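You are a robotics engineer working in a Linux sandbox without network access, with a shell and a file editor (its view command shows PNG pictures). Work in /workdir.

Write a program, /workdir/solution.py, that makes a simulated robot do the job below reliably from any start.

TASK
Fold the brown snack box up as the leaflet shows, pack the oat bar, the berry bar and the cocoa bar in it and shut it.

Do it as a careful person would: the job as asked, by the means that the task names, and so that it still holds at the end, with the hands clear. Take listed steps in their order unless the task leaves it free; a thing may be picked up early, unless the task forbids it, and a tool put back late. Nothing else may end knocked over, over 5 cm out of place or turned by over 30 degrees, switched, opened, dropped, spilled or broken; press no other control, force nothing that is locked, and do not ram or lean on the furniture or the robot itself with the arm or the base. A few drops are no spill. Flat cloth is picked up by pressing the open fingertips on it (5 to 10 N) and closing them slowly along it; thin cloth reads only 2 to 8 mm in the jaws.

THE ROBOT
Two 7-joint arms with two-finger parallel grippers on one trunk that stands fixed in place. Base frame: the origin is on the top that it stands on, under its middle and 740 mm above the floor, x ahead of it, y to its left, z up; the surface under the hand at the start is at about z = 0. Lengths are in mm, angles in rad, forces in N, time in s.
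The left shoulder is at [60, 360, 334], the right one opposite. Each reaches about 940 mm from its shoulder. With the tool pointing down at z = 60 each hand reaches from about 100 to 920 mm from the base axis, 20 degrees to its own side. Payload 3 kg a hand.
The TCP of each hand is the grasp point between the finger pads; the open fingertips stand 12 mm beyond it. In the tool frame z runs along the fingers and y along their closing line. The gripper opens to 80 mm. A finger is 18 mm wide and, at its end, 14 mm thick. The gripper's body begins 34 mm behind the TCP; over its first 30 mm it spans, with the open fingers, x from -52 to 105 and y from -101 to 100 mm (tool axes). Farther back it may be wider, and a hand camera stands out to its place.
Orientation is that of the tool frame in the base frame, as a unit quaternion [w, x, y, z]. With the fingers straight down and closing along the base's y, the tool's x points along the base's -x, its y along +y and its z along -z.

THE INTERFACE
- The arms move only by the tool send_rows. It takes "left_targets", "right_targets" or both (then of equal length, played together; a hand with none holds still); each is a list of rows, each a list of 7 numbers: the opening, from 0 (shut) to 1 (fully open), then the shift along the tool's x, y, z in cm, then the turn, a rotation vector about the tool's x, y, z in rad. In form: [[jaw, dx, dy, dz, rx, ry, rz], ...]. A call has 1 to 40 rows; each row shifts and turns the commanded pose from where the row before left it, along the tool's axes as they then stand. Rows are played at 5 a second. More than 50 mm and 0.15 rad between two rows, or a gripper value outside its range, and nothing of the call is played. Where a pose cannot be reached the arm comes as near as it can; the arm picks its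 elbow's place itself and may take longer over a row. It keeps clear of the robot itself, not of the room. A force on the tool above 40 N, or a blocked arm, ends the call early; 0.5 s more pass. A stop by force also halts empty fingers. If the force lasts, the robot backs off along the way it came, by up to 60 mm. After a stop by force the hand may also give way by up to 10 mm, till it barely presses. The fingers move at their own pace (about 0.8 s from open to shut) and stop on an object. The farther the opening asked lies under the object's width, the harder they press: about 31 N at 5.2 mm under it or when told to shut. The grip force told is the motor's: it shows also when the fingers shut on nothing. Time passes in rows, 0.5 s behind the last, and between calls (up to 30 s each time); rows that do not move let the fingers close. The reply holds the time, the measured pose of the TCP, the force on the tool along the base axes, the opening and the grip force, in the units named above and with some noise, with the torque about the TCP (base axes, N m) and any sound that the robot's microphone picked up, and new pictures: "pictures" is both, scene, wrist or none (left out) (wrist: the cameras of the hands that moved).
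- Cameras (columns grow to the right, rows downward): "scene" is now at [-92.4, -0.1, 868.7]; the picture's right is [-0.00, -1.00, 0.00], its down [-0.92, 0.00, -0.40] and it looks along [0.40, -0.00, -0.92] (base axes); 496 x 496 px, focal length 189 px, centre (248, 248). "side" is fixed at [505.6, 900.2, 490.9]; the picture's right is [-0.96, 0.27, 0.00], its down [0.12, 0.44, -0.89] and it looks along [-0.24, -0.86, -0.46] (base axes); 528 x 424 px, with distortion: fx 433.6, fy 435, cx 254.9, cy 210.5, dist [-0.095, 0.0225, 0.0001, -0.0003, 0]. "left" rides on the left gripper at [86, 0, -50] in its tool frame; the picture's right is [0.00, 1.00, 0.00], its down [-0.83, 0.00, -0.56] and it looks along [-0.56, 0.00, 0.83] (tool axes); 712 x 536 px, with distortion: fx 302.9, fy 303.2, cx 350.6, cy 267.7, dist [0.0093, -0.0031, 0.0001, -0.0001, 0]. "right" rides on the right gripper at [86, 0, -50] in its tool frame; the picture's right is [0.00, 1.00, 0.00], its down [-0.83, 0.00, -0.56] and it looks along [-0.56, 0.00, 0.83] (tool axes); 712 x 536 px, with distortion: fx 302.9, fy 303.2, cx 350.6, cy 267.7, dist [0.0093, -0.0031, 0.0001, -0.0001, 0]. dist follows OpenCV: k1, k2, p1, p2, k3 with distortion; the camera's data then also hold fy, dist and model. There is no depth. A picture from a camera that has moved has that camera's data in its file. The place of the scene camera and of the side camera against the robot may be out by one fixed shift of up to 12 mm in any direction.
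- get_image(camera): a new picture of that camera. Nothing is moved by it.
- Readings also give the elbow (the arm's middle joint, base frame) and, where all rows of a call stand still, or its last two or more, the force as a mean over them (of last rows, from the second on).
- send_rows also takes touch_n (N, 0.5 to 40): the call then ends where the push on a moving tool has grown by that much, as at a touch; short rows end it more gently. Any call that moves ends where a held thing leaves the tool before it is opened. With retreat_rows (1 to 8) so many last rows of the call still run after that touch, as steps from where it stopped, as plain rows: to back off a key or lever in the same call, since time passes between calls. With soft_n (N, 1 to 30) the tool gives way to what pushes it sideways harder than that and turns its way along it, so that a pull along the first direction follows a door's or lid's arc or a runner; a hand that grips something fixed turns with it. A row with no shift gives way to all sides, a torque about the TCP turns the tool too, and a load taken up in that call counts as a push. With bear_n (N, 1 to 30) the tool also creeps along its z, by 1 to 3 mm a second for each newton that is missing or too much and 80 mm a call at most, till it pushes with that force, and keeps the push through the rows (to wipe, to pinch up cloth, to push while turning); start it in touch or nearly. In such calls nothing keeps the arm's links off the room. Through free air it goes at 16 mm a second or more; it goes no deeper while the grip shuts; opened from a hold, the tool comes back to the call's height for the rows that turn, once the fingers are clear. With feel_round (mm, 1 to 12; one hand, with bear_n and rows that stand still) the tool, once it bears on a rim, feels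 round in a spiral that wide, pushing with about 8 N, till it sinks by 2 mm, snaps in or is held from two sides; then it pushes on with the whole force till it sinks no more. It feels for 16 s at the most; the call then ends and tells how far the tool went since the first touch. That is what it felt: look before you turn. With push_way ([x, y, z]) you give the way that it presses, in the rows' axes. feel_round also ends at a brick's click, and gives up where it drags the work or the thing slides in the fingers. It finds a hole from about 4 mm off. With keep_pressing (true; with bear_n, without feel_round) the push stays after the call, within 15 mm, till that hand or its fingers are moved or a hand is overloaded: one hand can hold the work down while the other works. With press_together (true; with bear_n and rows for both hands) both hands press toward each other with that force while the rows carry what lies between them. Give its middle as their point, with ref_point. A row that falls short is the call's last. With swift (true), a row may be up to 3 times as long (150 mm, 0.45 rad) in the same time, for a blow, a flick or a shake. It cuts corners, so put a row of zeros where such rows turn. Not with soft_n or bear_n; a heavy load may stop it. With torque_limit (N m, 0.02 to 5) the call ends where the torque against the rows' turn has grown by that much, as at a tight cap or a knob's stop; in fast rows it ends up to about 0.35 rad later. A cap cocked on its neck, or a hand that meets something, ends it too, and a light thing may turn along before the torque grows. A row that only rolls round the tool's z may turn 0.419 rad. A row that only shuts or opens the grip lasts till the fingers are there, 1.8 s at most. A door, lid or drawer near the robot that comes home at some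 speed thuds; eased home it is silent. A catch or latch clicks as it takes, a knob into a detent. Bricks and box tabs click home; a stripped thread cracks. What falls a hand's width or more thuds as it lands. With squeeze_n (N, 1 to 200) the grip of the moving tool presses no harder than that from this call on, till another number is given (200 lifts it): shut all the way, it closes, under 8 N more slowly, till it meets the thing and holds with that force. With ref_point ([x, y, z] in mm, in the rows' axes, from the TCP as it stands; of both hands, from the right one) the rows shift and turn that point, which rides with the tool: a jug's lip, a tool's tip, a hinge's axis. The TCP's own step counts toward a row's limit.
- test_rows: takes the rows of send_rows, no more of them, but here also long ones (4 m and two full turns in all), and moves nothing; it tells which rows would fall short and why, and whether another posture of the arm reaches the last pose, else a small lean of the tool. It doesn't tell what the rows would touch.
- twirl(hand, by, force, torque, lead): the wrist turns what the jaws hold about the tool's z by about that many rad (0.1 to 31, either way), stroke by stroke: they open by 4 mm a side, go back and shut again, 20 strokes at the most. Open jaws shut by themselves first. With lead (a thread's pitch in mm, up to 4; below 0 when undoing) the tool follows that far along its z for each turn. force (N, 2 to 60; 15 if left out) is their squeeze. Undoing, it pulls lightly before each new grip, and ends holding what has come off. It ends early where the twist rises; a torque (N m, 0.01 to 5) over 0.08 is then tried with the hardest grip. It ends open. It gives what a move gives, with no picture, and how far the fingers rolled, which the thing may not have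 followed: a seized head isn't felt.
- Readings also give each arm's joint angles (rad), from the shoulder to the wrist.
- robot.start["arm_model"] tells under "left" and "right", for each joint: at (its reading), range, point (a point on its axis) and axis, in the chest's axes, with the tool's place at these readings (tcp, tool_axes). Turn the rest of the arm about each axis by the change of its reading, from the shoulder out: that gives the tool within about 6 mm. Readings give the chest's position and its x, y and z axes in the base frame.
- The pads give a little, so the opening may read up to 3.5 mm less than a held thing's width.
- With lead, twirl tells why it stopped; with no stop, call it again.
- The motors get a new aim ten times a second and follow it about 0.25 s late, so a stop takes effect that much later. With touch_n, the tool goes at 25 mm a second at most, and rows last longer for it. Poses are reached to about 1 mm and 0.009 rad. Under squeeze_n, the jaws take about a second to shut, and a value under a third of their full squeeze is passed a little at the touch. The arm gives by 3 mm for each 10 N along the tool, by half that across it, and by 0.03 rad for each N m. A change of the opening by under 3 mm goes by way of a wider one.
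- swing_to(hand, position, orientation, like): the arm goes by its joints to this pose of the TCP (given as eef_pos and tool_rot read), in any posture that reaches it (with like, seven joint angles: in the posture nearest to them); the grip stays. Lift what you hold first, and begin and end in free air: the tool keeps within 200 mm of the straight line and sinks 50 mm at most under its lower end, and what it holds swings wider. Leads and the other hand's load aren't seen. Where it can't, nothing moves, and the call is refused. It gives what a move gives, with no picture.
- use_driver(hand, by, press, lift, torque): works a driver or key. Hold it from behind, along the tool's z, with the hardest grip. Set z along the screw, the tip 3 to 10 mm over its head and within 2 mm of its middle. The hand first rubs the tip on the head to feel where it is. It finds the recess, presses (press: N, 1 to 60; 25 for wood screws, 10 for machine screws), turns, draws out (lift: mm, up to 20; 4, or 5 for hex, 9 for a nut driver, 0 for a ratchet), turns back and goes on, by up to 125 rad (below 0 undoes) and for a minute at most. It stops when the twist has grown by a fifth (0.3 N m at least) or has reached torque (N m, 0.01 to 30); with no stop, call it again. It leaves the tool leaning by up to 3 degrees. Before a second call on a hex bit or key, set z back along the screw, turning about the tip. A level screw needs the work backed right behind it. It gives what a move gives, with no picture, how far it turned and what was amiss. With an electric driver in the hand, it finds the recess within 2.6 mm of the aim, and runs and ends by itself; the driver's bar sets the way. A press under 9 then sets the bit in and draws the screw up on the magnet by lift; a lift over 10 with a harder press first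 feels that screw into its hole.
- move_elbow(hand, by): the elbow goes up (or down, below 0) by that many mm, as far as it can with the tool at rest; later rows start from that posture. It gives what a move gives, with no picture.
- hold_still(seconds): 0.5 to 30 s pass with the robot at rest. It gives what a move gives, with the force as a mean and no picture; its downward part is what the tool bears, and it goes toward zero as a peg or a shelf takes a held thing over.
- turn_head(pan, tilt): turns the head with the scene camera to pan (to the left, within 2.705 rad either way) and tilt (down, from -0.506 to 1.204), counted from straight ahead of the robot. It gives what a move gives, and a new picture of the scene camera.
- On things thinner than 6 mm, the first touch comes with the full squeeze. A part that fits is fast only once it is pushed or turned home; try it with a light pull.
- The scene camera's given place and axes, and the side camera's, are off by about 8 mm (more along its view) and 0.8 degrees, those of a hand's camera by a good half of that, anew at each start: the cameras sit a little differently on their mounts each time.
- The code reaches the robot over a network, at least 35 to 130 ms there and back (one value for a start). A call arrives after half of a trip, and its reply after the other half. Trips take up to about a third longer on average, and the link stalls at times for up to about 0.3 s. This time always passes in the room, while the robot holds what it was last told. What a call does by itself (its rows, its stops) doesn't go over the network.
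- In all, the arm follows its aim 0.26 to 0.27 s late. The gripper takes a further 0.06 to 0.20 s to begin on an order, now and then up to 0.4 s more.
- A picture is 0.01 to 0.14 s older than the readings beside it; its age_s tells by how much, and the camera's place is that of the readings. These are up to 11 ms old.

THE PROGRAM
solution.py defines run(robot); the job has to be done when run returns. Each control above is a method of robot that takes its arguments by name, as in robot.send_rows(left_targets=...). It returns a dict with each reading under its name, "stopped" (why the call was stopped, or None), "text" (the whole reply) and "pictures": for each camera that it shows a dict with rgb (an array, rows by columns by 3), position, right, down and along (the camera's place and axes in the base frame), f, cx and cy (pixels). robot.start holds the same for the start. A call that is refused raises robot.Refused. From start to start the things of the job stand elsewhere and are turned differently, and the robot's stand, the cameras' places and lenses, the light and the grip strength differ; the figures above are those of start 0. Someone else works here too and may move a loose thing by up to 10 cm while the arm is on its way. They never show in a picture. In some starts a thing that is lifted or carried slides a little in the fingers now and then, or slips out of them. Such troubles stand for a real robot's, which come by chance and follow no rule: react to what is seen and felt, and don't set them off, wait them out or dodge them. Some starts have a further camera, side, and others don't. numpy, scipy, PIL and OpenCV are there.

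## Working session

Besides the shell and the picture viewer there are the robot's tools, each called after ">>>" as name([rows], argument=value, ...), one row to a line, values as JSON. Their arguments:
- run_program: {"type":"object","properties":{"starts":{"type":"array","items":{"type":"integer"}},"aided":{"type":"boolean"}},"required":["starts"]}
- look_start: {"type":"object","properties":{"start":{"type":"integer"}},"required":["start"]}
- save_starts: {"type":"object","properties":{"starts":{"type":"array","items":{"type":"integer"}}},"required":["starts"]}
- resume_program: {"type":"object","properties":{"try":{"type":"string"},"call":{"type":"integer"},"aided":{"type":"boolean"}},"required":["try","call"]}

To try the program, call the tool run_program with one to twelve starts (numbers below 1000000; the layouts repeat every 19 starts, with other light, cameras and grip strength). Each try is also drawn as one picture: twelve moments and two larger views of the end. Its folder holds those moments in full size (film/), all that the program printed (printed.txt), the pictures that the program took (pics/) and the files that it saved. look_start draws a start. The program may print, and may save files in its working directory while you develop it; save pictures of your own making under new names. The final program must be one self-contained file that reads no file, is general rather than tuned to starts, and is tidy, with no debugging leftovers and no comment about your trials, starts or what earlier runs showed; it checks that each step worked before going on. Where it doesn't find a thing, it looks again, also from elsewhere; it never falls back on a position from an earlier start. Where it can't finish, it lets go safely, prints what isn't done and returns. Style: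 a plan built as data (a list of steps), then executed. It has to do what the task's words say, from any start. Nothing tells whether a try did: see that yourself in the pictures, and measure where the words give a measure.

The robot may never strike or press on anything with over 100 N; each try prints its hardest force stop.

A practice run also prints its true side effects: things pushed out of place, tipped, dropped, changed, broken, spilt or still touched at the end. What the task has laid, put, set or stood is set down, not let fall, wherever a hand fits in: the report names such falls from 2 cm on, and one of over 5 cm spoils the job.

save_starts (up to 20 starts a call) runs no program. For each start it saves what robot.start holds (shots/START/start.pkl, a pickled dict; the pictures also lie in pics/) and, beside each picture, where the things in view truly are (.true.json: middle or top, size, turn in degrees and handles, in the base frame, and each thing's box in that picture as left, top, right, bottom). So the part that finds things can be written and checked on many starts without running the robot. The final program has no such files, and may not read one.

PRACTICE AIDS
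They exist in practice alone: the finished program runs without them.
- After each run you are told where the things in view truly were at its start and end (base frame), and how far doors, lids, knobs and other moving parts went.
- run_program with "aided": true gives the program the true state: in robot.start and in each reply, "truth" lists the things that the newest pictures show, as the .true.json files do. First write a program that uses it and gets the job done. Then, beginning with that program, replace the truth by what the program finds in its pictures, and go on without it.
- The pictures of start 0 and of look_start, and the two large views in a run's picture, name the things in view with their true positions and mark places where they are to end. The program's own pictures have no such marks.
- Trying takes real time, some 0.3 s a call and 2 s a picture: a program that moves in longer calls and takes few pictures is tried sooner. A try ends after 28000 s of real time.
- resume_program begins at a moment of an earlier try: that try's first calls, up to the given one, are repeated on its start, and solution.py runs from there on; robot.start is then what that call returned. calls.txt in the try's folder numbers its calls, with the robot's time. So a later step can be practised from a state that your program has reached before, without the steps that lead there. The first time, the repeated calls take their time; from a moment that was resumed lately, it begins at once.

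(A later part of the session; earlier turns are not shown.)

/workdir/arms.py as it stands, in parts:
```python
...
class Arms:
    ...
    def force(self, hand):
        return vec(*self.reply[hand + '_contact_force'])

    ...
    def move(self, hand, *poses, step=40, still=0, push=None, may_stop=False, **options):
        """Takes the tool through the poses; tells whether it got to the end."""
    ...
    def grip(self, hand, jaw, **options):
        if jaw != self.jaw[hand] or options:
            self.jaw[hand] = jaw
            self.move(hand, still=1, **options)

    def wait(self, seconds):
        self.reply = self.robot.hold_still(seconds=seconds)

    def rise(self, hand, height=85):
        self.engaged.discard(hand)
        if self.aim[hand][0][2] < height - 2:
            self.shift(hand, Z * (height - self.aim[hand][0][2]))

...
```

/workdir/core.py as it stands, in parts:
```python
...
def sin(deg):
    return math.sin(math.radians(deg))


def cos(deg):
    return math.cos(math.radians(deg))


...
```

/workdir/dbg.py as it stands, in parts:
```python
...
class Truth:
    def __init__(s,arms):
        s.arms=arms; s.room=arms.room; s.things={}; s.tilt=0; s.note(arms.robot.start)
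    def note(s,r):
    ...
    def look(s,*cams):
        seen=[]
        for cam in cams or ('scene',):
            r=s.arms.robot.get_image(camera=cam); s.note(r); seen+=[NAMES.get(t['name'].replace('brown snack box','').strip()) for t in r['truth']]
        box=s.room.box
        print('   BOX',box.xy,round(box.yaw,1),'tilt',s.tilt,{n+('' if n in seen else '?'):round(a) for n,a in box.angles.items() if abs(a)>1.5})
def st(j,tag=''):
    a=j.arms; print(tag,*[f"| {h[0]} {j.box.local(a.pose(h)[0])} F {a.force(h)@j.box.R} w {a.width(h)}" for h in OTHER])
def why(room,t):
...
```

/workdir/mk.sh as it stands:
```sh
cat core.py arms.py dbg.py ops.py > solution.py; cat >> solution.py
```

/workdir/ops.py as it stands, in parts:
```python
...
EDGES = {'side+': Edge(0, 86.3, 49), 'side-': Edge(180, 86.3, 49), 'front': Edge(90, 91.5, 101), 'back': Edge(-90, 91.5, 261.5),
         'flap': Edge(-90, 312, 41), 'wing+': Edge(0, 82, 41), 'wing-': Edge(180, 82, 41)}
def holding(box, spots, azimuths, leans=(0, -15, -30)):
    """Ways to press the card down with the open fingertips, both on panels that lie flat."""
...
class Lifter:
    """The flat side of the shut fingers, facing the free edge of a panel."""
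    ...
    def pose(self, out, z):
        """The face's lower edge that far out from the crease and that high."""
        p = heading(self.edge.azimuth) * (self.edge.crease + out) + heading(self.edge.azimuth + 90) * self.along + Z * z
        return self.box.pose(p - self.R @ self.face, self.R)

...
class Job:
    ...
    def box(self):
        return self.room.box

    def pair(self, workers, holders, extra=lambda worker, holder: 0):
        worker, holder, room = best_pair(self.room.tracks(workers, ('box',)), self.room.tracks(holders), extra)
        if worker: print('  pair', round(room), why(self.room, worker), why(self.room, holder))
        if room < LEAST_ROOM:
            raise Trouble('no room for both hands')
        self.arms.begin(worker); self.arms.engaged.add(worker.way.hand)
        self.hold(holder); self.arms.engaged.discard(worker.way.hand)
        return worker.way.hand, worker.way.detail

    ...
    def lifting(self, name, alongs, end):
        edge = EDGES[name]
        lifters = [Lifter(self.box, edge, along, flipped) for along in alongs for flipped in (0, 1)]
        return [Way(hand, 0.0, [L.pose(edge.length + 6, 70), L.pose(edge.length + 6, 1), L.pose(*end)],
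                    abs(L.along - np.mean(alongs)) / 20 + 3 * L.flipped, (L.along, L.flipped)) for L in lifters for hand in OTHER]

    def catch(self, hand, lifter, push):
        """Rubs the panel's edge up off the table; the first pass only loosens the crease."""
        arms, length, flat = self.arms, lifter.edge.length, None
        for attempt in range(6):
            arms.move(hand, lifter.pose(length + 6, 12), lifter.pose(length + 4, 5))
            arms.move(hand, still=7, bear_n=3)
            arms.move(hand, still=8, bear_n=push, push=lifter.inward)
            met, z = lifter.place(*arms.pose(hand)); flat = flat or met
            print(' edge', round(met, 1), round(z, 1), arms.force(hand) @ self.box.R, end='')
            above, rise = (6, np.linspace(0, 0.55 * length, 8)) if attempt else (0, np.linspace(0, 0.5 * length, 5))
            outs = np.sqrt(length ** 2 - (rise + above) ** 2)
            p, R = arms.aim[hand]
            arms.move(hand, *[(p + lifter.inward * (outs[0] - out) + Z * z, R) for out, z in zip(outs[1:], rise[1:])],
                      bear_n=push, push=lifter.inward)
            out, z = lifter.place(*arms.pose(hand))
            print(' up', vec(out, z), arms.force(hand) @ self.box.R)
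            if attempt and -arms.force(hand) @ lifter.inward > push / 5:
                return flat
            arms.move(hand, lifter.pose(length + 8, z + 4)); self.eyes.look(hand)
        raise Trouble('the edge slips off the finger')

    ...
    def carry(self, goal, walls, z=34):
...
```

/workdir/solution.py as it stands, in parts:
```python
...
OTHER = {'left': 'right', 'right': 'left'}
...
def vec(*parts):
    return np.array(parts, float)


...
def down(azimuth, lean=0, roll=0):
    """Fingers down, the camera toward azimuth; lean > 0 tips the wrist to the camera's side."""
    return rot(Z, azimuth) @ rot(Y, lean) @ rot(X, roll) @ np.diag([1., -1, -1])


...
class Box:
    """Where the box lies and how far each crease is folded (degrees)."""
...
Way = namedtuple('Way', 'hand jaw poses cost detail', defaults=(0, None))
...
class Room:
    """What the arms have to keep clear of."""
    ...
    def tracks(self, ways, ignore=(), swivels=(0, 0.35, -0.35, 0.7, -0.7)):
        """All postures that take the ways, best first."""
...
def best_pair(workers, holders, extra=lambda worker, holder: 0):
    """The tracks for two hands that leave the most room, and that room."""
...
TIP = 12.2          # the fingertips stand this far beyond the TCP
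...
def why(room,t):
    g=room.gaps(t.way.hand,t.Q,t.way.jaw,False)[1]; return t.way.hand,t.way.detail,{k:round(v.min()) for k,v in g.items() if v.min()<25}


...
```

>>> resume_program(try="runs/054_start8", call=156, aided=true)

```text
start 8: the program ran to its end; ended at 374 s after 52 calls; force stops 0; side effects: none; picture: runs/056_start8/film.png
truly, at the start (base frame, mm): brown snack box middle [180.0, -29.0, 2.0], turned -177.0 degrees; oat bar middle [523.0, 417.0, 10.0], turned -24.0 degrees; brown snack box inside top [180.0, -30.0, 3.0], turned -177.0 degrees; berry bar middle [302.0, 453.0, 10.0], turned 119.0 degrees; cocoa bar middle [376.0, -563.0, 10.0], turned -75.0 degrees; battery pack middle [500.0, 270.0, 13.0], turned -168.0 degrees; leaflet middle [415.0, -79.0, 133.0], turned -89.0 degrees; charging chart middle [761.0, -50.0, 133.0], turned 90.0 degrees; brown snack box left back ear middle [297.0, -137.0, 2.0], turned to 0.0 degrees (shut 90.0, open 0.0); brown snack box left lid wing middle [294.0, -251.0, 2.0], turned to 0.0 degrees (shut 90.0, open 0.0); brown snack box left side middle [290.0, -22.0, 2.0], turned to 0.0 degrees (shut 90.0, open 0.0); brown snack box left front ear middle [283.0, 95.0, 2.0], turned to -0.0 degrees (shut 90.0, open 0.0)
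truly, at the end (base frame, mm): brown snack box middle [273.0, 0.0, 2.0], turned 180.0 degrees; oat bar middle [523.0, 417.0, 10.0], turned -24.0 degrees; brown snack box inside top [273.0, -2.0, 3.0], turned 180.0 degrees; berry bar middle [302.0, 453.0, 10.0], turned 119.0 degrees; cocoa bar middle [376.0, -563.0, 10.0], turned -75.0 degrees; brown snack box right back ear middle [206.0, -90.0, 31.0], turned to 85.5 degrees (shut 90.0, open 0.0); brown snack box left lid wing middle [373.0, -228.0, 2.0], turned to 0.1 degrees (shut 90.0, open 0.0); brown snack box lid middle [273.0, -225.0, 2.0], turned to 0.1 degrees (shut 90.0, open 0.0); brown snack box back wall middle [273.0, -115.0, 2.0], turned to -0.0 degrees (shut 90.0, open 0.0); brown snack box left back ear middle [339.0, -90.0, 31.0], turned to 86.5 degrees (shut 90.0, open 0.0); brown snack box right side middle [181.0, 0.0, 25.0], turned to 75.9 degrees (shut 90.0, open 0.0); brown snack box right lid wing middle [173.0, -228.0, 2.0], turned to 0.2 degrees (shut 90.0, open 0.0); brown snack box lid flap middle [273.0, -331.0, 2.0], turned to 0.1 degrees (shut 90.0, open 0.0); brown snack box left side middle [365.0, 0.0, 25.0], turned to 76.6 degrees (shut 90.0, open 0.0); brown snack box right front ear middle [209.0, 91.0, 32.0], turned to 85.1 degrees (shut 90.0, open 0.0); brown snack box left front ear middle [337.0, 90.0, 31.0], turned to 87.3 degrees (shut 90.0, open 0.0)
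truly, parts that move: brown snack box left back ear turns from 90 (shut) to 0 (open) degrees: 0 at the start, 0 to 158.1 on the way, 86.5 at the end; brown snack box left lid wing turns from 90 (shut) to 0 (open) degrees: 0 at the start, 0 to 0.1 on the way, 0.1 at the end; brown snack box left side turns from 90 (shut) to 0 (open) degrees: 0 at the start, 0 to 77.2 on the way, 76.6 at the end; brown snack box left front ear turns from 90 (shut) to 0 (open) degrees: -0 at the start, -0 to 87.5 on the way, 87.3 at the end; brown snack box right front ear turns from 90 (shut) to 0 (open) degrees: 85.2 at the start, 85.1 to 85.2 on the way, 85.1 at the end; brown snack box inner wall turns from 90 (shut) to 0 (open) degrees: 1.1 at the start, 1 to 1.1 on the way, 1 at the end; brown snack box wall top turns from 90 (shut) to 0 (open) degrees: 0 at the start, 0 to 0.7 on the way, 0.7 at the end; brown snack box front wall turns from 90 (shut) to 0 (open) degrees: -0.1 at the start, -0.1 to 0.1 on the way, -0.1 at the end
   BOX [313.8 -16.3] 12.4 tilt 0 {'side+': 74, 'side-': 76, 'front ear+': 88, 'front ear-': 85}
  carry ('left', (-89, -50, -90), {})
   BOX [272.9   0.4] -0.0 tilt 0 {'side+': 74, 'side-': 79, 'front ear+': 87, 'front ear-': 85}
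  pair 24 ('right', (180, 12), {'box': 21, 'easel': 24}) ('left', (-20, 115, 270, -20), {})
over | l [-18.1 118.8  17.2] F [-3.7  0.8 24.1] w 79.5 | r [ 59.2 -56.2  28.9] F [-0.   0.5 -0.5] w 0.0
   BOX [273.2  -0. ] 0.0 tilt 0 {'side+': 77, 'side-': 79, 'front ear+': 87, 'front ear-': 85, 'back ear+': 158}
   BOX [272.9   0.4] -0.0 tilt 0 {'side+': 77, 'side-': 79, 'front ear+': 87, 'front ear-': 85, 'back ear+': 86}
  pair 26 ('left', (150, 0), {'box': 20}) ('right', (50, -210, 135, -20), {})
over | l [-62.2 -54.5  28.6] F [ 0.  -0.4 -0.1] w 0.0 | r [  51.7 -214.3   17. ] F [-5.3  0.4 26.3] w 79.7
   BOX [272.8   0.4] 0.0 tilt 0 {'side+': 77, 'side-': 76, 'front ear+?': 87, 'front ear-': 85, 'back ear+': 86, 'back ear-': 156}
   BOX [272.7   0.4] 0.1 tilt 0 {'side+': 77, 'side-': 76, 'front ear+': 87, 'front ear-': 85, 'back ear+': 86, 'back ear-': 86}
   BOX [272.7   0.4] 0.1 tilt 0 {'side+': 77, 'side-': 76, 'front ear+': 87, 'front ear-': 85, 'back ear+': 86, 'back ear-': 86}
real 130 {'get_image': [12, 18.2], 'send_rows': [27, 59.7], 'swing_to': [11, 36.8], 'hold_still': [2, 4.4]}
```

```bash
cd /workdir; tail -1 runs/056*/calls.txt
```

```text
208 374.3 s get_image
```

```bash
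cd /workdir; cat >> ops.py <<'E'

    def fork(self, u, az, out, z, gap):
        """Jaws along v, the inner finger's far side that far outside the front crease."""
        return (*self.box.pose((u, 91.5 + out + 14.3 + gap / 2, z + TIP), down(az)), gap / 80)

    def fork_ways(self):
        return [Way(hand, 0.4, [self.fork(u, az, out, z, 32)[:2] for out, z in ((85, 62), (0, 88), (-42, 50), (-42, 20))], abs(u) / 10, (u, az))
                for u in (-48, -25, 0, 25, 48) for az in (0, 180) for hand in OTHER]
E
sh mk.sh <<'E'
E
cat > s4.py <<'E'
from solution import *
j=Job.__new__(Job); j.room=Room(); j.room.easel=(vec(512,-50),0)
A={'side+':77,'side-':77,'front ear+':86,'front ear-':86,'back ear+':86,'back ear-':86}
for x,y,yaw in [(x,y,0) for x in (260,284) for y in (-60,-30,0,40)]:
    j.room.box=Box((x,y),yaw,A); print(x,y,yaw)
    H=j.room.tracks(holding(j.box,[(u,v) for u in (-20,0,20) for v in (-58,-45)],(-90,),(0,)),('box',))
    for W in (j.fork_ways(),j.lifting('front',(-12,0,12),(-42,50))):
        w,h,r=best_pair(j.room.tracks(W,('box',)),H)
        if w: print('  ',round(r),why(j.room,w),why(j.room,h))
E
OMP_NUM_THREADS=1 python3 s4.py
```

```text
260 -60 0
   4 ('left', (48, 0), {'joints': 20, 'box': 16}) ('right', (-20, -58, -90, 0), {'joints': 4, 'box': 8})
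   11 ('left', (-12, 0), {'joints': 11}) ('right', (20, -58, -90, 0), {'joints': 19, 'box': 8})
260 -30 0
   4 ('left', (48, 0), {'joints': 9, 'box': 16}) ('right', (-20, -58, -90, 0), {'joints': 18, 'box': 8})
   3 ('left', (-12, 0), {'joints': 3}) ('right', (20, -58, -90, 0), {'box': 8})
260 0 0
   -69 ('right', (-48, 180), {'box': 16}) ('left', (20, -45, -90, 0), {'box': 8})
   -58 ('right', (12, 0), {'joints': 15}) ('left', (20, -58, -90, 0), {'box': 8})
260 40 0
   -70 ('right', (-48, 180), {'box': 16}) ('left', (20, -45, -90, 0), {'joints': 16, 'box': 8})
   -57 ('right', (12, 0), {'joints': 23}) ('left', (20, -58, -90, 0), {'box': 8})
284 -60 0
   4 ('left', (48, 180), {'box': 16}) ('right', (-20, -58, -90, 0), {'joints': 12, 'box': 8})
   17 ('left', (-12, 0), {'joints': 22}) ('right', (0, -58, -90, 0), {'joints': 20, 'box': 13})
284 -30 0
   4 ('left', (48, 180), {'joints': 20, 'box': 16}) ('right', (-20, -58, -90, 0), {'box': 8})
   11 ('left', (-12, 0), {'joints': 11}) ('right', (20, -58, -90, 0), {'box': 8})
284 0 0
   4 ('left', (48, 0), {'joints': 11, 'box': 16, 'easel': 20}) ('right', (-20, -58, -90, 0), {'box': 8})
   0 ('left', (-12, 0), {'joints': 0}) ('right', (-20, -58, -90, 0), {'box': 8})
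284 40 0
   0 ('left', (48, 180), {'joints': 0, 'box': 16}) ('right', (-20, -58, -90, 0), {'box': 8})
   -60 ('right', (-12, 0), {}) ('left', (-20, -58, -90, 0), {'joints': 2, 'box': 8})
real 5 {}
```

```bash
cd /workdir; python3 - <<'E'
s=open('ops.py').read()
s=s.replace("def pair(self, workers, holders, extra=lambda worker, holder: 0):","def pair(self, workers, holders, extra=lambda worker, holder: 0, ignore=()):").replace("self.room.tracks(holders), extra)","self.room.tracks(holders, ignore), extra)")
s=s.replace("above, rise = (6, ","above, rise = (length / 8, ")
s+='''
    def front_wall(self):
        arms = self.arms
        hand, detail = self.pair(self.lifting('front', (-12, 0, 12), (-42, 50)),
                                 holding(self.box, [(u, -58) for u in (-20, 0, 20)], (-90,), (0,)), ignore=('box',))
        self.eyes.look(hand)
        lifter = Lifter(self.box, EDGES['front'], *detail); L = 101
        self.catch(hand, lifter, 7); self.eyes.look(hand)
        arms.move(hand, *[lifter.pose(L * cos(a), L * sin(a) - 14) for a in (58, 68, 80, 90)], step=10); st(self); self.eyes.look(hand)
        over = [lifter.pose(42 * cos(a), 48.5 + 42 * sin(a)) for a in range(105, 181, 15)]
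        arms.move(hand, *over[:3], step=8); st(self); self.eyes.look(hand)
        arms.move(hand, *over[3:], step=8); st(self); self.eyes.look(hand); arms.wait(3)
        arms.move(hand, *over[3::-1], lifter.pose(30, 95), lifter.pose(40, 115), step=15); self.eyes.look(hand)
        arms.rise(OTHER[hand])
'''
open('ops.py','w').write(s)
E
sh mk.sh <<'E'
def run(robot):
    j=Job(robot); j.eyes.look('scene','left','right')
    j.carry(Box((284,-60),0),(1,-1))
    j.front_wall()
    j.eyes.look('scene','side')
E
```

```text
(no output)
```

>>> resume_program(try="runs/056_start8", call=208, aided=true)

```text
start 8: the program ran to its end; ended at 431 s after 46 calls; force stops 0; side effects: none; picture: runs/057_start8/film.png
truly, at the start (base frame, mm): brown snack box middle [180.0, -29.0, 2.0], turned -177.0 degrees; oat bar middle [523.0, 417.0, 10.0], turned -24.0 degrees; brown snack box inside top [180.0, -30.0, 3.0], turned -177.0 degrees; berry bar middle [302.0, 453.0, 10.0], turned 119.0 degrees; cocoa bar middle [376.0, -563.0, 10.0], turned -75.0 degrees; battery pack middle [500.0, 270.0, 13.0], turned -168.0 degrees; leaflet middle [415.0, -79.0, 133.0], turned -89.0 degrees; charging chart middle [761.0, -50.0, 133.0], turned 90.0 degrees; brown snack box left back ear middle [297.0, -137.0, 2.0], turned to 0.0 degrees (shut 90.0, open 0.0); brown snack box left lid wing middle [294.0, -251.0, 2.0], turned to 0.0 degrees (shut 90.0, open 0.0); brown snack box left side middle [290.0, -22.0, 2.0], turned to 0.0 degrees (shut 90.0, open 0.0); brown snack box left front ear middle [283.0, 95.0, 2.0], turned to -0.0 degrees (shut 90.0, open 0.0)
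truly, at the end (base frame, mm): brown snack box middle [289.0, -58.0, 2.0], turned 180.0 degrees; oat bar middle [523.0, 417.0, 10.0], turned -24.0 degrees; brown snack box inside top [289.0, -60.0, 3.0], turned 180.0 degrees; berry bar middle [302.0, 453.0, 10.0], turned 119.0 degrees; cocoa bar middle [376.0, -563.0, 10.0], turned -75.0 degrees; brown snack box inner wall middle [289.0, 66.0, 64.0], turned to 2.2 degrees (shut 90.0, open 0.0); brown snack box left back ear middle [354.0, -148.0, 29.0], turned to 86.4 degrees (shut 90.0, open 0.0); brown snack box right back ear middle [224.0, -149.0, 30.0], turned to 85.0 degrees (shut 90.0, open 0.0); brown snack box wall top middle [289.0, 67.0, 37.0], turned to 48.9 degrees (shut 90.0, open 0.0); brown snack box back wall middle [289.0, -174.0, 2.0], turned to 0.2 degrees (shut 90.0, open 0.0); brown snack box front wall middle [289.0, 51.0, 18.0], turned to 43.2 degrees (shut 90.0, open 0.0); brown snack box left front ear middle [351.0, 31.0, 30.0], turned to 87.6 degrees (shut 90.0, open 0.0); brown snack box left side middle [380.0, -58.0, 25.0], turned to 79.3 degrees (shut 90.0, open 0.0); brown snack box right side middle [198.0, -58.0, 25.0], turned to 79.1 degrees (shut 90.0, open 0.0); brown snack box right front ear middle [227.0, 32.0, 30.0], turned to 85.2 degrees (shut 90.0, open 0.0); brown snack box lid middle [289.0, -284.0, 2.0], turned to -0.2 degrees (shut 90.0, open 0.0)
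truly, parts that move: brown snack box left back ear turns from 90 (shut) to 0 (open) degrees: 0 at the start, 0 to 86.4 on the way, 86.4 at the end; brown snack box left lid wing turns from 90 (shut) to 0 (open) degrees: 0 at the start, 0 to 0.1 on the way, 0.1 at the end; brown snack box left side turns from 90 (shut) to 0 (open) degrees: 0 at the start, 0 to 89.8 on the way, 79.3 at the end; brown snack box left front ear turns from 90 (shut) to 0 (open) degrees: -0 at the start, -0 to 93.5 on the way, 87.6 at the end; brown snack box right front ear turns from 90 (shut) to 0 (open) degrees: 85.2 at the start, 85 to 98.6 on the way, 85.2 at the end; brown snack box inner wall turns from 90 (shut) to 0 (open) degrees: 1.1 at the start, 1 to 13.9 on the way, 2.2 at the end; brown snack box wall top turns from 90 (shut) to 0 (open) degrees: 0 at the start, 0 to 88.6 on the way, 48.9 at the end; brown snack box front wall turns from 90 (shut) to 0 (open) degrees: -0.1 at the start, -0.1 to 79.4 on the way, 43.2 at the end
   BOX [273.3  -0.1] -0.1 tilt 0 {'side+': 76, 'side-': 76, 'front ear+': 87, 'front ear-': 85, 'back ear+': 86, 'back ear-': 85}
  carry ('right', (89, 0, -90), {})
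   BOX [288.8 -58.3] -0.0 tilt 0 {'side+': 79, 'side-': 76, 'front ear+': 87, 'front ear-': 85, 'back ear+': 86, 'back ear-': 85}
  pair 17 ('left', (-12, 0), {'joints': 24}) ('right', (0, -58, -90, 0), {'joints': 23, 'box': 12})
   swing off [-0.08, -0.0, 0.08, 0.0, 0.0, 0.0, -0.0]
   swing off [-0.09, -0.0, 0.09, 0.0, -0.03, -0.0, 0.02]
   BOX [288.9 -58.3] -0.0 tilt 0 {'side+': 79, 'side-': 76, 'front ear+': 87, 'front ear-': 85, 'back ear+': 86, 'back ear-': 85}
 edge 99.1 1.0 [2.6 8.4 5. ] up [82.2 50.8] [ 0.  -0.7 -0.2]
   BOX [288.9 -58.3] -0.0 tilt 0 {'side+': 79, 'side-': 76, 'front ear+': 87, 'front ear-': 85, 'back ear+': 86, 'back ear-': 85}
 edge 99.3 1.0 [-0.2  5.8  4.6] up [82.6 54.8] [ 0.4  2.7 -0.9]
   BOX [288.8 -58. ] 0.0 tilt 0 {'side+': 79, 'side-': 76, 'front ear+': 87, 'front ear-': 85, 'back ear+': 86, 'back ear-': 85, 'front': 25, 'top': 10, 'inner': 8}
 | l [ 13.   99.6 100.5] F [-0.5  1.   1.6] w 0.2 | r [  0.6 -58.9  15.1] F [-1.7 -4.2 25.3] w 79.6
   BOX [289.2 -58. ] -0.0 tilt 0 {'side+': 79, 'side-': 76, 'front ear+': 87, 'front ear-': 85, 'back ear+': 86, 'back ear-': 85, 'front': 60, 'top': 50, 'inner': 11}
 | l [12.3 68.7 92. ] F [1.3 0.4 2.3] w 0.2 | r [  0.4 -58.8  15.1] F [-1.2 -2.6 24.1] w 79.6
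   BOX [289.2 -58. ] -0.0 tilt 0 {'side+': 79, 'side-': 76, 'front ear+': 87, 'front ear-': 89, 'back ear+': 86, 'back ear-': 85, 'front': 78, 'top': 55, 'inner': 11}
 | l [12.4 57.3 63.1] F [-0.4 -1.   3.5] w 0.2 | r [  0.5 -58.8  15.1] F [-0.5 -1.7 23.3] w 79.6
   BOX [289.2 -58. ] -0.0 tilt 0 {'side+': 88, 'side-': 88, 'front ear+': 94, 'front ear-': 99, 'back ear+': 86, 'back ear-': 85, 'front': 79, 'top': 87, 'inner': 14}
   BOX [289.2 -58. ] -0.0 tilt 0 {'side+': 79, 'side-': 79, 'front ear+': 88, 'front ear-': 85, 'back ear+': 86, 'back ear-': 85, 'front': 43, 'top': 49, 'inner': 2}
   BOX [289.2 -58.2] -0.0 tilt 0 {'side+': 79, 'side-': 79, 'front ear+': 88, 'front ear-': 85, 'back ear+': 86, 'back ear-': 85, 'front': 43, 'top': 49, 'inner': 2}
real 211 {'get_image': [14, 22.3], 'swing_to': [6, 14.3], 'send_rows': [25, 68.5], 'hold_still': [1, 5.1]}
```

```bash
cd /workdir; tail -1 runs/057*/calls.txt; ls runs/057*/pics
```

```text
254 431.5 s get_image
249_right.json
249_right.png
250_scene.json
250_scene.png
251_left.json
251_left.png
252_right.json
252_right.png
262_right.json
262_right.png
263_scene.json
263_scene.png
272_left.json
272_left.png
279_left.json
279_left.png
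284_left.json
284_left.png
286_left.json
286_left.png
288_left.json
288_left.png
290_left.json
290_left.png
293_left.json
293_left.png
296_scene.json
296_scene.png
297_side.json
297_side.png
```

```bash
cd /workdir; cat >> ops.py <<'E'

    def roll_over(self):
        arms = self.arms
        hand, (u, az) = self.pair(self.fork_ways(), holding(self.box, [(u, v) for u in (-20, 0, 20) for v in (-118, -170)], (90, -90), (0, -20)),
                                  lambda w, h: abs(h.detail[1] + 118) / 8)
        self.eyes.look(hand)
        def go(*points, **kw):
            arms.move(hand, *[self.fork(u, az, *p) for p in points], step=8, **kw); st(self); self.eyes.look(hand)
        arms.move(hand, self.fork(u, az, 60, 64, 48))
        go((38, 64, 48), (10, 72, 48), (-23, 73, 48))
        go((-32, 68, 48), (-41, 57, 48), (-46, 50, 48))
        go((-50, 40, 48), (-50, 38, 38))
        go((-50, 22, 38))
        go((-35, 20, 23), (-23, 20, 11))
        arms.move(hand, self.fork(u, az, -17.8, 20, 0), still=3); st(self); self.eyes.look(hand)
        arms.grip(hand, 0.4); self.eyes.look(hand)
        arms.rise(hand); arms.rise(OTHER[hand])
E
sed -i 's/return \[Way(hand, 0.4, \[self.fork(u, az, out, z, 32)\[:2\] for out, z in ((85, 62), (0, 88), (-42, 50), (-42, 20))\]/return [Way(hand, 0.6, [self.fork(u, az, out, z, 48)[:2] for out, z in ((62, 110), (60, 64), (-46, 50), (-50, 20))]/' ops.py
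sh mk.sh <<'E'
def run(robot):
    j=Job(robot); j.eyes.look('scene','left','right')
    j.roll_over()
    j.eyes.look('left','scene','side')
E
```

```text
(no output)
```

>>> resume_program(try="runs/057_start8", call=254, aided=true)

```text
start 8: the program ran to its end; ended at 463 s after 32 calls; force stops 0; side effects: none; picture: runs/058_start8/film.png
truly, at the start (base frame, mm): brown snack box middle [180.0, -29.0, 2.0], turned -177.0 degrees; oat bar middle [523.0, 417.0, 10.0], turned -24.0 degrees; brown snack box inside top [180.0, -30.0, 3.0], turned -177.0 degrees; berry bar middle [302.0, 453.0, 10.0], turned 119.0 degrees; cocoa bar middle [376.0, -563.0, 10.0], turned -75.0 degrees; battery pack middle [500.0, 270.0, 13.0], turned -168.0 degrees; leaflet middle [415.0, -79.0, 133.0], turned -89.0 degrees; charging chart middle [761.0, -50.0, 133.0], turned 90.0 degrees; brown snack box left back ear middle [297.0, -137.0, 2.0], turned to 0.0 degrees (shut 90.0, open 0.0); brown snack box left lid wing middle [294.0, -251.0, 2.0], turned to 0.0 degrees (shut 90.0, open 0.0); brown snack box left side middle [290.0, -22.0, 2.0], turned to 0.0 degrees (shut 90.0, open 0.0); brown snack box left front ear middle [283.0, 95.0, 2.0], turned to -0.0 degrees (shut 90.0, open 0.0)
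truly, at the end (base frame, mm): brown snack box middle [289.0, -58.0, 2.0], turned -180.0 degrees; oat bar middle [523.0, 417.0, 10.0], turned -24.0 degrees; brown snack box inside top [289.0, -60.0, 3.0], turned -180.0 degrees; berry bar middle [302.0, 453.0, 10.0], turned 119.0 degrees; cocoa bar middle [376.0, -563.0, 10.0], turned -75.0 degrees; brown snack box left front ear middle [351.0, 31.0, 30.0], turned to 87.6 degrees (shut 90.0, open 0.0); brown snack box left back ear middle [354.0, -148.0, 30.0], turned to 86.3 degrees (shut 90.0, open 0.0); brown snack box back wall middle [289.0, -174.0, 2.0], turned to -0.0 degrees (shut 90.0, open 0.0); brown snack box front wall middle [289.0, 57.0, 3.0], turned to 3.9 degrees (shut 90.0, open 0.0); brown snack box wall top middle [289.0, 84.0, 5.0], turned to -0.6 degrees (shut 90.0, open 0.0); brown snack box right front ear middle [225.0, 32.0, 32.0], turned to 85.0 degrees (shut 90.0, open 0.0); brown snack box right back ear middle [222.0, -149.0, 31.0], turned to 85.0 degrees (shut 90.0, open 0.0); brown snack box inner wall middle [289.0, 110.0, 6.0], turned to -0.2 degrees (shut 90.0, open 0.0); brown snack box left side middle [380.0, -58.0, 25.0], turned to 79.2 degrees (shut 90.0, open 0.0); brown snack box lid middle [289.0, -284.0, 2.0], turned to -0.0 degrees (shut 90.0, open 0.0); brown snack box left lid wing middle [389.0, -287.0, 2.0], turned to 0.1 degrees (shut 90.0, open 0.0)
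truly, parts that move: brown snack box left back ear turns from 90 (shut) to 0 (open) degrees: 0 at the start, 0 to 86.4 on the way, 86.3 at the end; brown snack box left lid wing turns from 90 (shut) to 0 (open) degrees: 0 at the start, 0 to 0.1 on the way, 0.1 at the end; brown snack box left side turns from 90 (shut) to 0 (open) degrees: 0 at the start, 0 to 89.8 on the way, 79.2 at the end; brown snack box left front ear turns from 90 (shut) to 0 (open) degrees: -0 at the start, -0 to 89.5 on the way, 87.6 at the end; brown snack box right back ear turns from 90 (shut) to 0 (open) degrees: 85.2 at the start, 85 to 85.2 on the way, 85 at the end; brown snack box lid turns from 90 (shut) to 0 (open) degrees: 0 at the start, -0.3 to 0.4 on the way, -0 at the end; brown snack box back wall turns from 90 (shut) to 0 (open) degrees: -0 at the start, -0 to 0.3 on the way, -0 at the end; brown snack box right side turns from 90 (shut) to 0 (open) degrees: 75.6 at the start, 75.6 to 75.6 on the way, 75.6 at the end
   BOX [288.8 -58. ] 0.0 tilt 0 {'side+': 79, 'side-': 76, 'front ear+': 87, 'front ear-': 85, 'back ear+': 86, 'back ear-': 85, 'front': 4}
  pair 24 ('left', (25, 0), {'joints': 24, 'box': 18}) ('right', (20, -118, 90, -20), {})
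   BOX [288.9 -58. ] 0.0 tilt 0 {'side+': 79, 'side-?': 76, 'front ear+': 87, 'front ear-?': 85, 'back ear+': 86, 'back ear-': 85, 'front': 4}
 | l [ 24.6 106.9  84.5] F [-0.2 -0.4  0.5] w 47.5 | r [  20.1 -121.2   17.1] F [-3.4  0.4 25.3] w 79.7
   BOX [289.2 -58. ] -0.0 tilt 0 {'side+': 79, 'side-?': 76, 'front ear+': 87, 'front ear-': 85, 'back ear+': 86, 'back ear-': 85, 'front': 4}
 | l [24.8 83.3 62.7] F [0.6 0.4 0. ] w 47.5 | r [  20.  -121.2   17.1] F [-4.2  0.8 24.5] w 79.7
   BOX [289.1 -58.2] -0.0 tilt 0 {'side+': 79, 'side-?': 76, 'front ear+': 87, 'front ear-': 85, 'back ear+': 86, 'back ear-': 85, 'front': 4}
 | l [25.8 75.5 50.6] F [0.2 0.  0. ] w 37.6 | r [  20.  -121.    17.1] F [-3.5  0.3 25.4] w 79.7
   BOX [289.1 -58.2] -0.0 tilt 0 {'side+': 79, 'side-?': 76, 'front ear+': 87, 'front ear-': 85, 'back ear+': 86, 'back ear-': 85, 'front': 4}
 | l [25.1 76.1 34.7] F [-0.4 -1.2 -0.6] w 37.6 | r [  20.  -121.    17.1] F [-4.4 -0.  25.7] w 79.7
   BOX [289.1 -58.2] -0.0 tilt 0 {'side+': 79, 'side-?': 76, 'front ear+': 87, 'front ear-': 85, 'back ear+': 86, 'back ear-': 85, 'front': 4}
 | l [25.1 88.7 32.6] F [-0.2 -0.5  1. ] w 10.5 | r [  20.  -121.    17.1] F [-2.9 -0.  24.8] w 79.7
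   BOX [289.1 -58.2] -0.0 tilt 0 {'side+': 79, 'side-?': 76, 'front ear+': 88, 'front ear-': 85, 'back ear+': 86, 'back ear-': 85, 'front': 4}
 | l [25.2 88.6 32.6] F [ 0.4 -0.2 -0.1] w 2.2 | r [  20.  -121.    17.1] F [-2.8  0.1 24.7] w 79.7
   BOX [289.1 -58.2] -0.0 tilt 0 {'side+': 79, 'side-?': 76, 'front ear+': 90, 'front ear-': 85, 'back ear+': 86, 'back ear-': 85, 'front': 4}
   BOX [289.1 -58.2] -0.0 tilt 0 {'side+': 79, 'side-?': 76, 'front ear+': 88, 'front ear-': 85, 'back ear+': 86, 'back ear-': 85, 'front': 4}
   BOX [288.9 -58.2] 0.0 tilt 0 {'side+': 79, 'side-?': 76, 'front ear+': 88, 'front ear-': 85, 'back ear+': 86, 'back ear-': 85, 'front': 4}
real 144 {'get_image': [14, 21.3], 'swing_to': [3, 9.0], 'send_rows': [15, 29.7]}
```

```bash
cd /workdir; tail -1 runs/058*/calls.txt; ls runs/058*/pics/*.png
```

```text
286 462.6 s get_image
runs/058_start8/pics/299_side.png
runs/058_start8/pics/300_scene.png
runs/058_start8/pics/301_left.png
runs/058_start8/pics/302_right.png
runs/058_start8/pics/311_left.png
runs/058_start8/pics/314_left.png
runs/058_start8/pics/316_left.png
runs/058_start8/pics/319_left.png
runs/058_start8/pics/321_left.png
runs/058_start8/pics/323_left.png
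runs/058_start8/pics/325_left.png
runs/058_start8/pics/327_left.png
runs/058_start8/pics/330_left.png
runs/058_start8/pics/331_scene.png
runs/058_start8/pics/332_side.png
```

```bash
cd /workdir; python3 - <<'E'
s=open('ops.py').read()
s=s.replace("arms, length, flat = self.arms, lifter.edge.length, None","arms, length, flat, loose = self.arms, lifter.edge.length, None, False")
s=s.replace("np.linspace(0, 0.55 * length, 8)) if attempt else (0, np.linspace(0, 0.5 * length, 5))","np.linspace(0, 0.55 * length, 8)) if loose else (0, np.linspace(0, 12 + length / 4, 7))")
s=s.replace("""            if attempt and -arms.force(hand) @ lifter.inward > push / 5:
                return flat
""","""            held = -arms.force(hand) @ lifter.inward > 2
            if held and loose:
                return flat
            loose = loose or held
""")
s=s.replace("self.catch(hand, lifter, 7); self.eyes.look(hand)","self.catch(hand, lifter, 12); self.eyes.look(hand)")
s=s.replace("lifter.pose(L * cos(a), L * sin(a) - 14) for a in (58, 68, 80, 90)","lifter.pose(L * cos(a) - 2, L * sin(a) - 14) for a in (55, 68, 80, 90)")
s=s.replace("""        arms.move(hand, *over[:3], step=8); st(self); self.eyes.look(hand)
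        arms.move(hand, *over[3:], step=8); st(self); self.eyes.look(hand); arms.wait(3)
        arms.move(hand, *over[3::-1], lifter.pose(30, 95)""","""        arms.move(hand, *over[:4], step=8); st(self); self.eyes.look(hand); arms.wait(2)
        arms.move(hand, *over[2::-1], lifter.pose(30, 95)""")
open('ops.py','w').write(s)
s=open('dbg.py').read()
s=s.replace("""        print('   BOX',box.xy,round(box.yaw,1),'tilt',s.tilt,{n+('' if n in seen else '?'):round(a) for n,a in box.angles.items() if abs(a)>1.5})""",
"""        print('   BOX',box.xy,round(box.yaw,1),f'tilt {s.tilt}' if s.tilt else '',*[f"{n.replace('front ear','fe').replace('back ear','be')}{'' if n in seen else '?'}={a:.0f}" for n,a in box.angles.items() if abs(a-s.told.get(n,0))>1.5])
        s.told.update({n:a for n,a in box.angles.items() if abs(a-s.told.get(n,0))>1.5})""").replace("s.tilt=0;","s.tilt=0; s.told={};")
s=s.replace("""for h in OTHER])""","""for h in OTHER if h not in a.engaged])""")
open('dbg.py','w').write(s)
E
sh mk.sh <<'E'
def run(robot):
    j=Job(robot); j.eyes.look('scene','left','right')
    j.front_wall()
    j.roll_over()
    j.eyes.look('left','scene','side')
E
```

```text
(no output)
```

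>>> resume_program(try="runs/057_start8", call=254, aided=true)

```text
start 8: the program crashed; ended at 492 s after 45 calls; force stops 1, the hardest at 44 N; side effects: sb box inner is still touched; sb box back is still touched; picture: runs/059_start8/film.png
truly, at the start (base frame, mm): brown snack box middle [180.0, -29.0, 2.0], turned -177.0 degrees; oat bar middle [523.0, 417.0, 10.0], turned -24.0 degrees; brown snack box inside top [180.0, -30.0, 3.0], turned -177.0 degrees; berry bar middle [302.0, 453.0, 10.0], turned 119.0 degrees; cocoa bar middle [376.0, -563.0, 10.0], turned -75.0 degrees; battery pack middle [500.0, 270.0, 13.0], turned -168.0 degrees; leaflet middle [415.0, -79.0, 133.0], turned -89.0 degrees; charging chart middle [761.0, -50.0, 133.0], turned 90.0 degrees; brown snack box left back ear middle [297.0, -137.0, 2.0], turned to 0.0 degrees (shut 90.0, open 0.0); brown snack box left lid wing middle [294.0, -251.0, 2.0], turned to 0.0 degrees (shut 90.0, open 0.0); brown snack box left side middle [290.0, -22.0, 2.0], turned to 0.0 degrees (shut 90.0, open 0.0); brown snack box left front ear middle [283.0, 95.0, 2.0], turned to -0.0 degrees (shut 90.0, open 0.0)
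truly, at the end (base frame, mm): brown snack box middle [291.0, -60.0, 2.0], turned 180.0 degrees; oat bar middle [523.0, 417.0, 10.0], turned -24.0 degrees; brown snack box inside top [291.0, -62.0, 3.0], turned 180.0 degrees; berry bar middle [302.0, 453.0, 10.0], turned 119.0 degrees; cocoa bar middle [376.0, -563.0, 10.0], turned -75.0 degrees; brown snack box back wall middle [290.0, -175.0, 2.0], turned to 0.0 degrees (shut 90.0, open 0.0); brown snack box left front ear middle [368.0, 5.0, 30.0], turned to 141.7 degrees (shut 90.0, open 0.0); brown snack box wall top middle [291.0, 18.0, 49.0], turned to 55.1 degrees (shut 90.0, open 0.0); brown snack box left back ear middle [359.0, -150.0, 32.0], turned to 86.3 degrees (shut 90.0, open 0.0); brown snack box inner wall middle [291.0, -8.0, 55.0], turned to 9.6 degrees (shut 90.0, open 0.0); brown snack box front wall middle [291.0, 26.0, 25.0], turned to 102.5 degrees (shut 90.0, open 0.0); brown snack box right back ear middle [221.0, -150.0, 32.0], turned to 85.0 degrees (shut 90.0, open 0.0); brown snack box left side middle [385.0, -61.0, 24.0], turned to 71.3 degrees (shut 90.0, open 0.0); brown snack box lid middle [290.0, -285.0, 2.0], turned to 0.0 degrees (shut 90.0, open 0.0); brown snack box right front ear middle [214.0, 5.0, 30.0], turned to 142.0 degrees (shut 90.0, open 0.0); brown snack box left lid wing middle [390.0, -289.0, 2.0], turned to 0.1 degrees (shut 90.0, open 0.0)
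truly, parts that move: brown snack box left back ear turns from 90 (shut) to 0 (open) degrees: 0 at the start, 0 to 86.4 on the way, 86.3 at the end; brown snack box left lid wing turns from 90 (shut) to 0 (open) degrees: 0 at the start, 0 to 0.1 on the way, 0.1 at the end; brown snack box left side turns from 90 (shut) to 0 (open) degrees: 0 at the start, 0 to 79.3 on the way, 71.3 at the end; brown snack box left front ear turns from 90 (shut) to 0 (open) degrees: -0 at the start, -0 to 143.3 on the way, 141.7 at the end; brown snack box right back ear turns from 90 (shut) to 0 (open) degrees: 85 at the start, 85 to 85 on the way, 85 at the end; brown snack box back wall turns from 90 (shut) to 0 (open) degrees: 0.2 at the start, -0 to 1.6 on the way, 0 at the end; brown snack box wall top turns from 90 (shut) to 0 (open) degrees: -0.6 at the start, -0.7 to 55.3 on the way, 55.1 at the end; brown snack box inner wall turns from 90 (shut) to 0 (open) degrees: -0.2 at the start, -0.6 to 12.8 on the way, 9.6 at the end
   BOX [288.8 -58. ] 0.0  side+=79 side-=76 fe+=87 fe-=85 be+=86 be-=85 front=4
  pair 17 ('left', (-12, 0), {'joints': 23}) ('right', (0, -58, -90, 0), {'joints': 23, 'box': 12})
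   BOX [289.2 -58. ] -0.0 
 edge 99.2 1.1 [ 1.3 13.6  5.7] up [90.4 36.4] [1.5 4.8 1.2]
   BOX [289.4 -57.7] 0.2  front=6
 edge 99.1 1.2 [ 1.5 10.7  5.4] up [78.4 54.7] [0.1 2.7 0.5]
   BOX [289.4 -57.7] 0.2  front=30 top=9 inner=8
 | l [13.5 97.1 99.7] F [1.1 1.8 0.4] w 0.1
   BOX [289.4 -57.5] 0.3  fe-=87 front=82 top=18 inner=6
 | l [13.8 62.4 84.2] F [-0.5  0.4  3.6] w 0.1
   BOX [289.4 -57.5] 0.3  fe+=109 fe-=106 front=94 top=44 inner=13
   BOX [289.6 -57.5] 0.3  fe+=88 fe-=85 front=51 top=22 inner=1
  pair 26 ('left', (48, 180), {'box': -10}) ('right', (20, -118, 90, -20), {})
   BOX [289.5 -57.7] 0.2 
 | l [ 47.7 108.4  85.4] F [-1.3  4.1  0.4] w 47.3
   BOX [290. -58.] 0.0 tilt 2 fe+=108 fe-=106 front=94 top=34 inner=5 back=2
 | l [48.7 87.3 66.3] F [ 0.  16.6 15.6] w 45.7
   BOX [289.9 -58. ] 0.0  side+=72 fe+=143 fe-=147 front=103 top=55 inner=10 back=-0
   > stopped in row 3 (left hand): the force on the tool passed its limit at 44 N (the readings are from after the stop); the
Traceback (most recent call last):
  File "solution.py", line 826, in run
    j.roll_over()
    ~~~~~~~~~~~^^
  File "solution.py", line 817, in roll_over
    go((-50, 40, 48), (-50, 38, 38))
    ~~^^^^^^^^^^^^^^^^^^^^^^^^^^^^^^
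  File "solution.py", line 813, in go
    arms.move(hand, *[self.fork(u, az, *p) for p in points], step=8, **kw); st(self); self.eyes.look(hand)
    ~~~~~~~~~^^^^^^^^^^^^^^^^^^^^^^^^^^^^^^^^^^^^^^^^^^^^^^^^^^^^^^^^^^^^^
  File "solution.py", line 429, in move
    raise Trouble(f'the {hand} hand was stopped: {stopped}')
<run_path>.Trouble: the left hand was stopped: stopped in row 3 (left hand): the force on the tool passed its limit at 44 N (the readings are from after the stop); the commanded pose is now the measured one
real 116 {'get_image': [12, 19.3], 'swing_to': [6, 14.8], 'send_rows': [26, 74.6], 'hold_still': [1, 4.0]}
```

```bash
cd /workdir; tail -1 runs/059*/calls.txt; ls runs/059*/pics/*.png | tr '\n' ' '
```

```text
299 491.8 s send_rows
runs/059_start8/pics/300_side.png runs/059_start8/pics/301_scene.png runs/059_start8/pics/302_left.png runs/059_start8/pics/303_right.png runs/059_start8/pics/311_left.png runs/059_start8/pics/317_left.png runs/059_start8/pics/323_left.png runs/059_start8/pics/325_left.png runs/059_start8/pics/327_left.png runs/059_start8/pics/330_left.png runs/059_start8/pics/341_left.png runs/059_start8/pics/344_left.png runs/059_start8/pics/346_left.png 
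```

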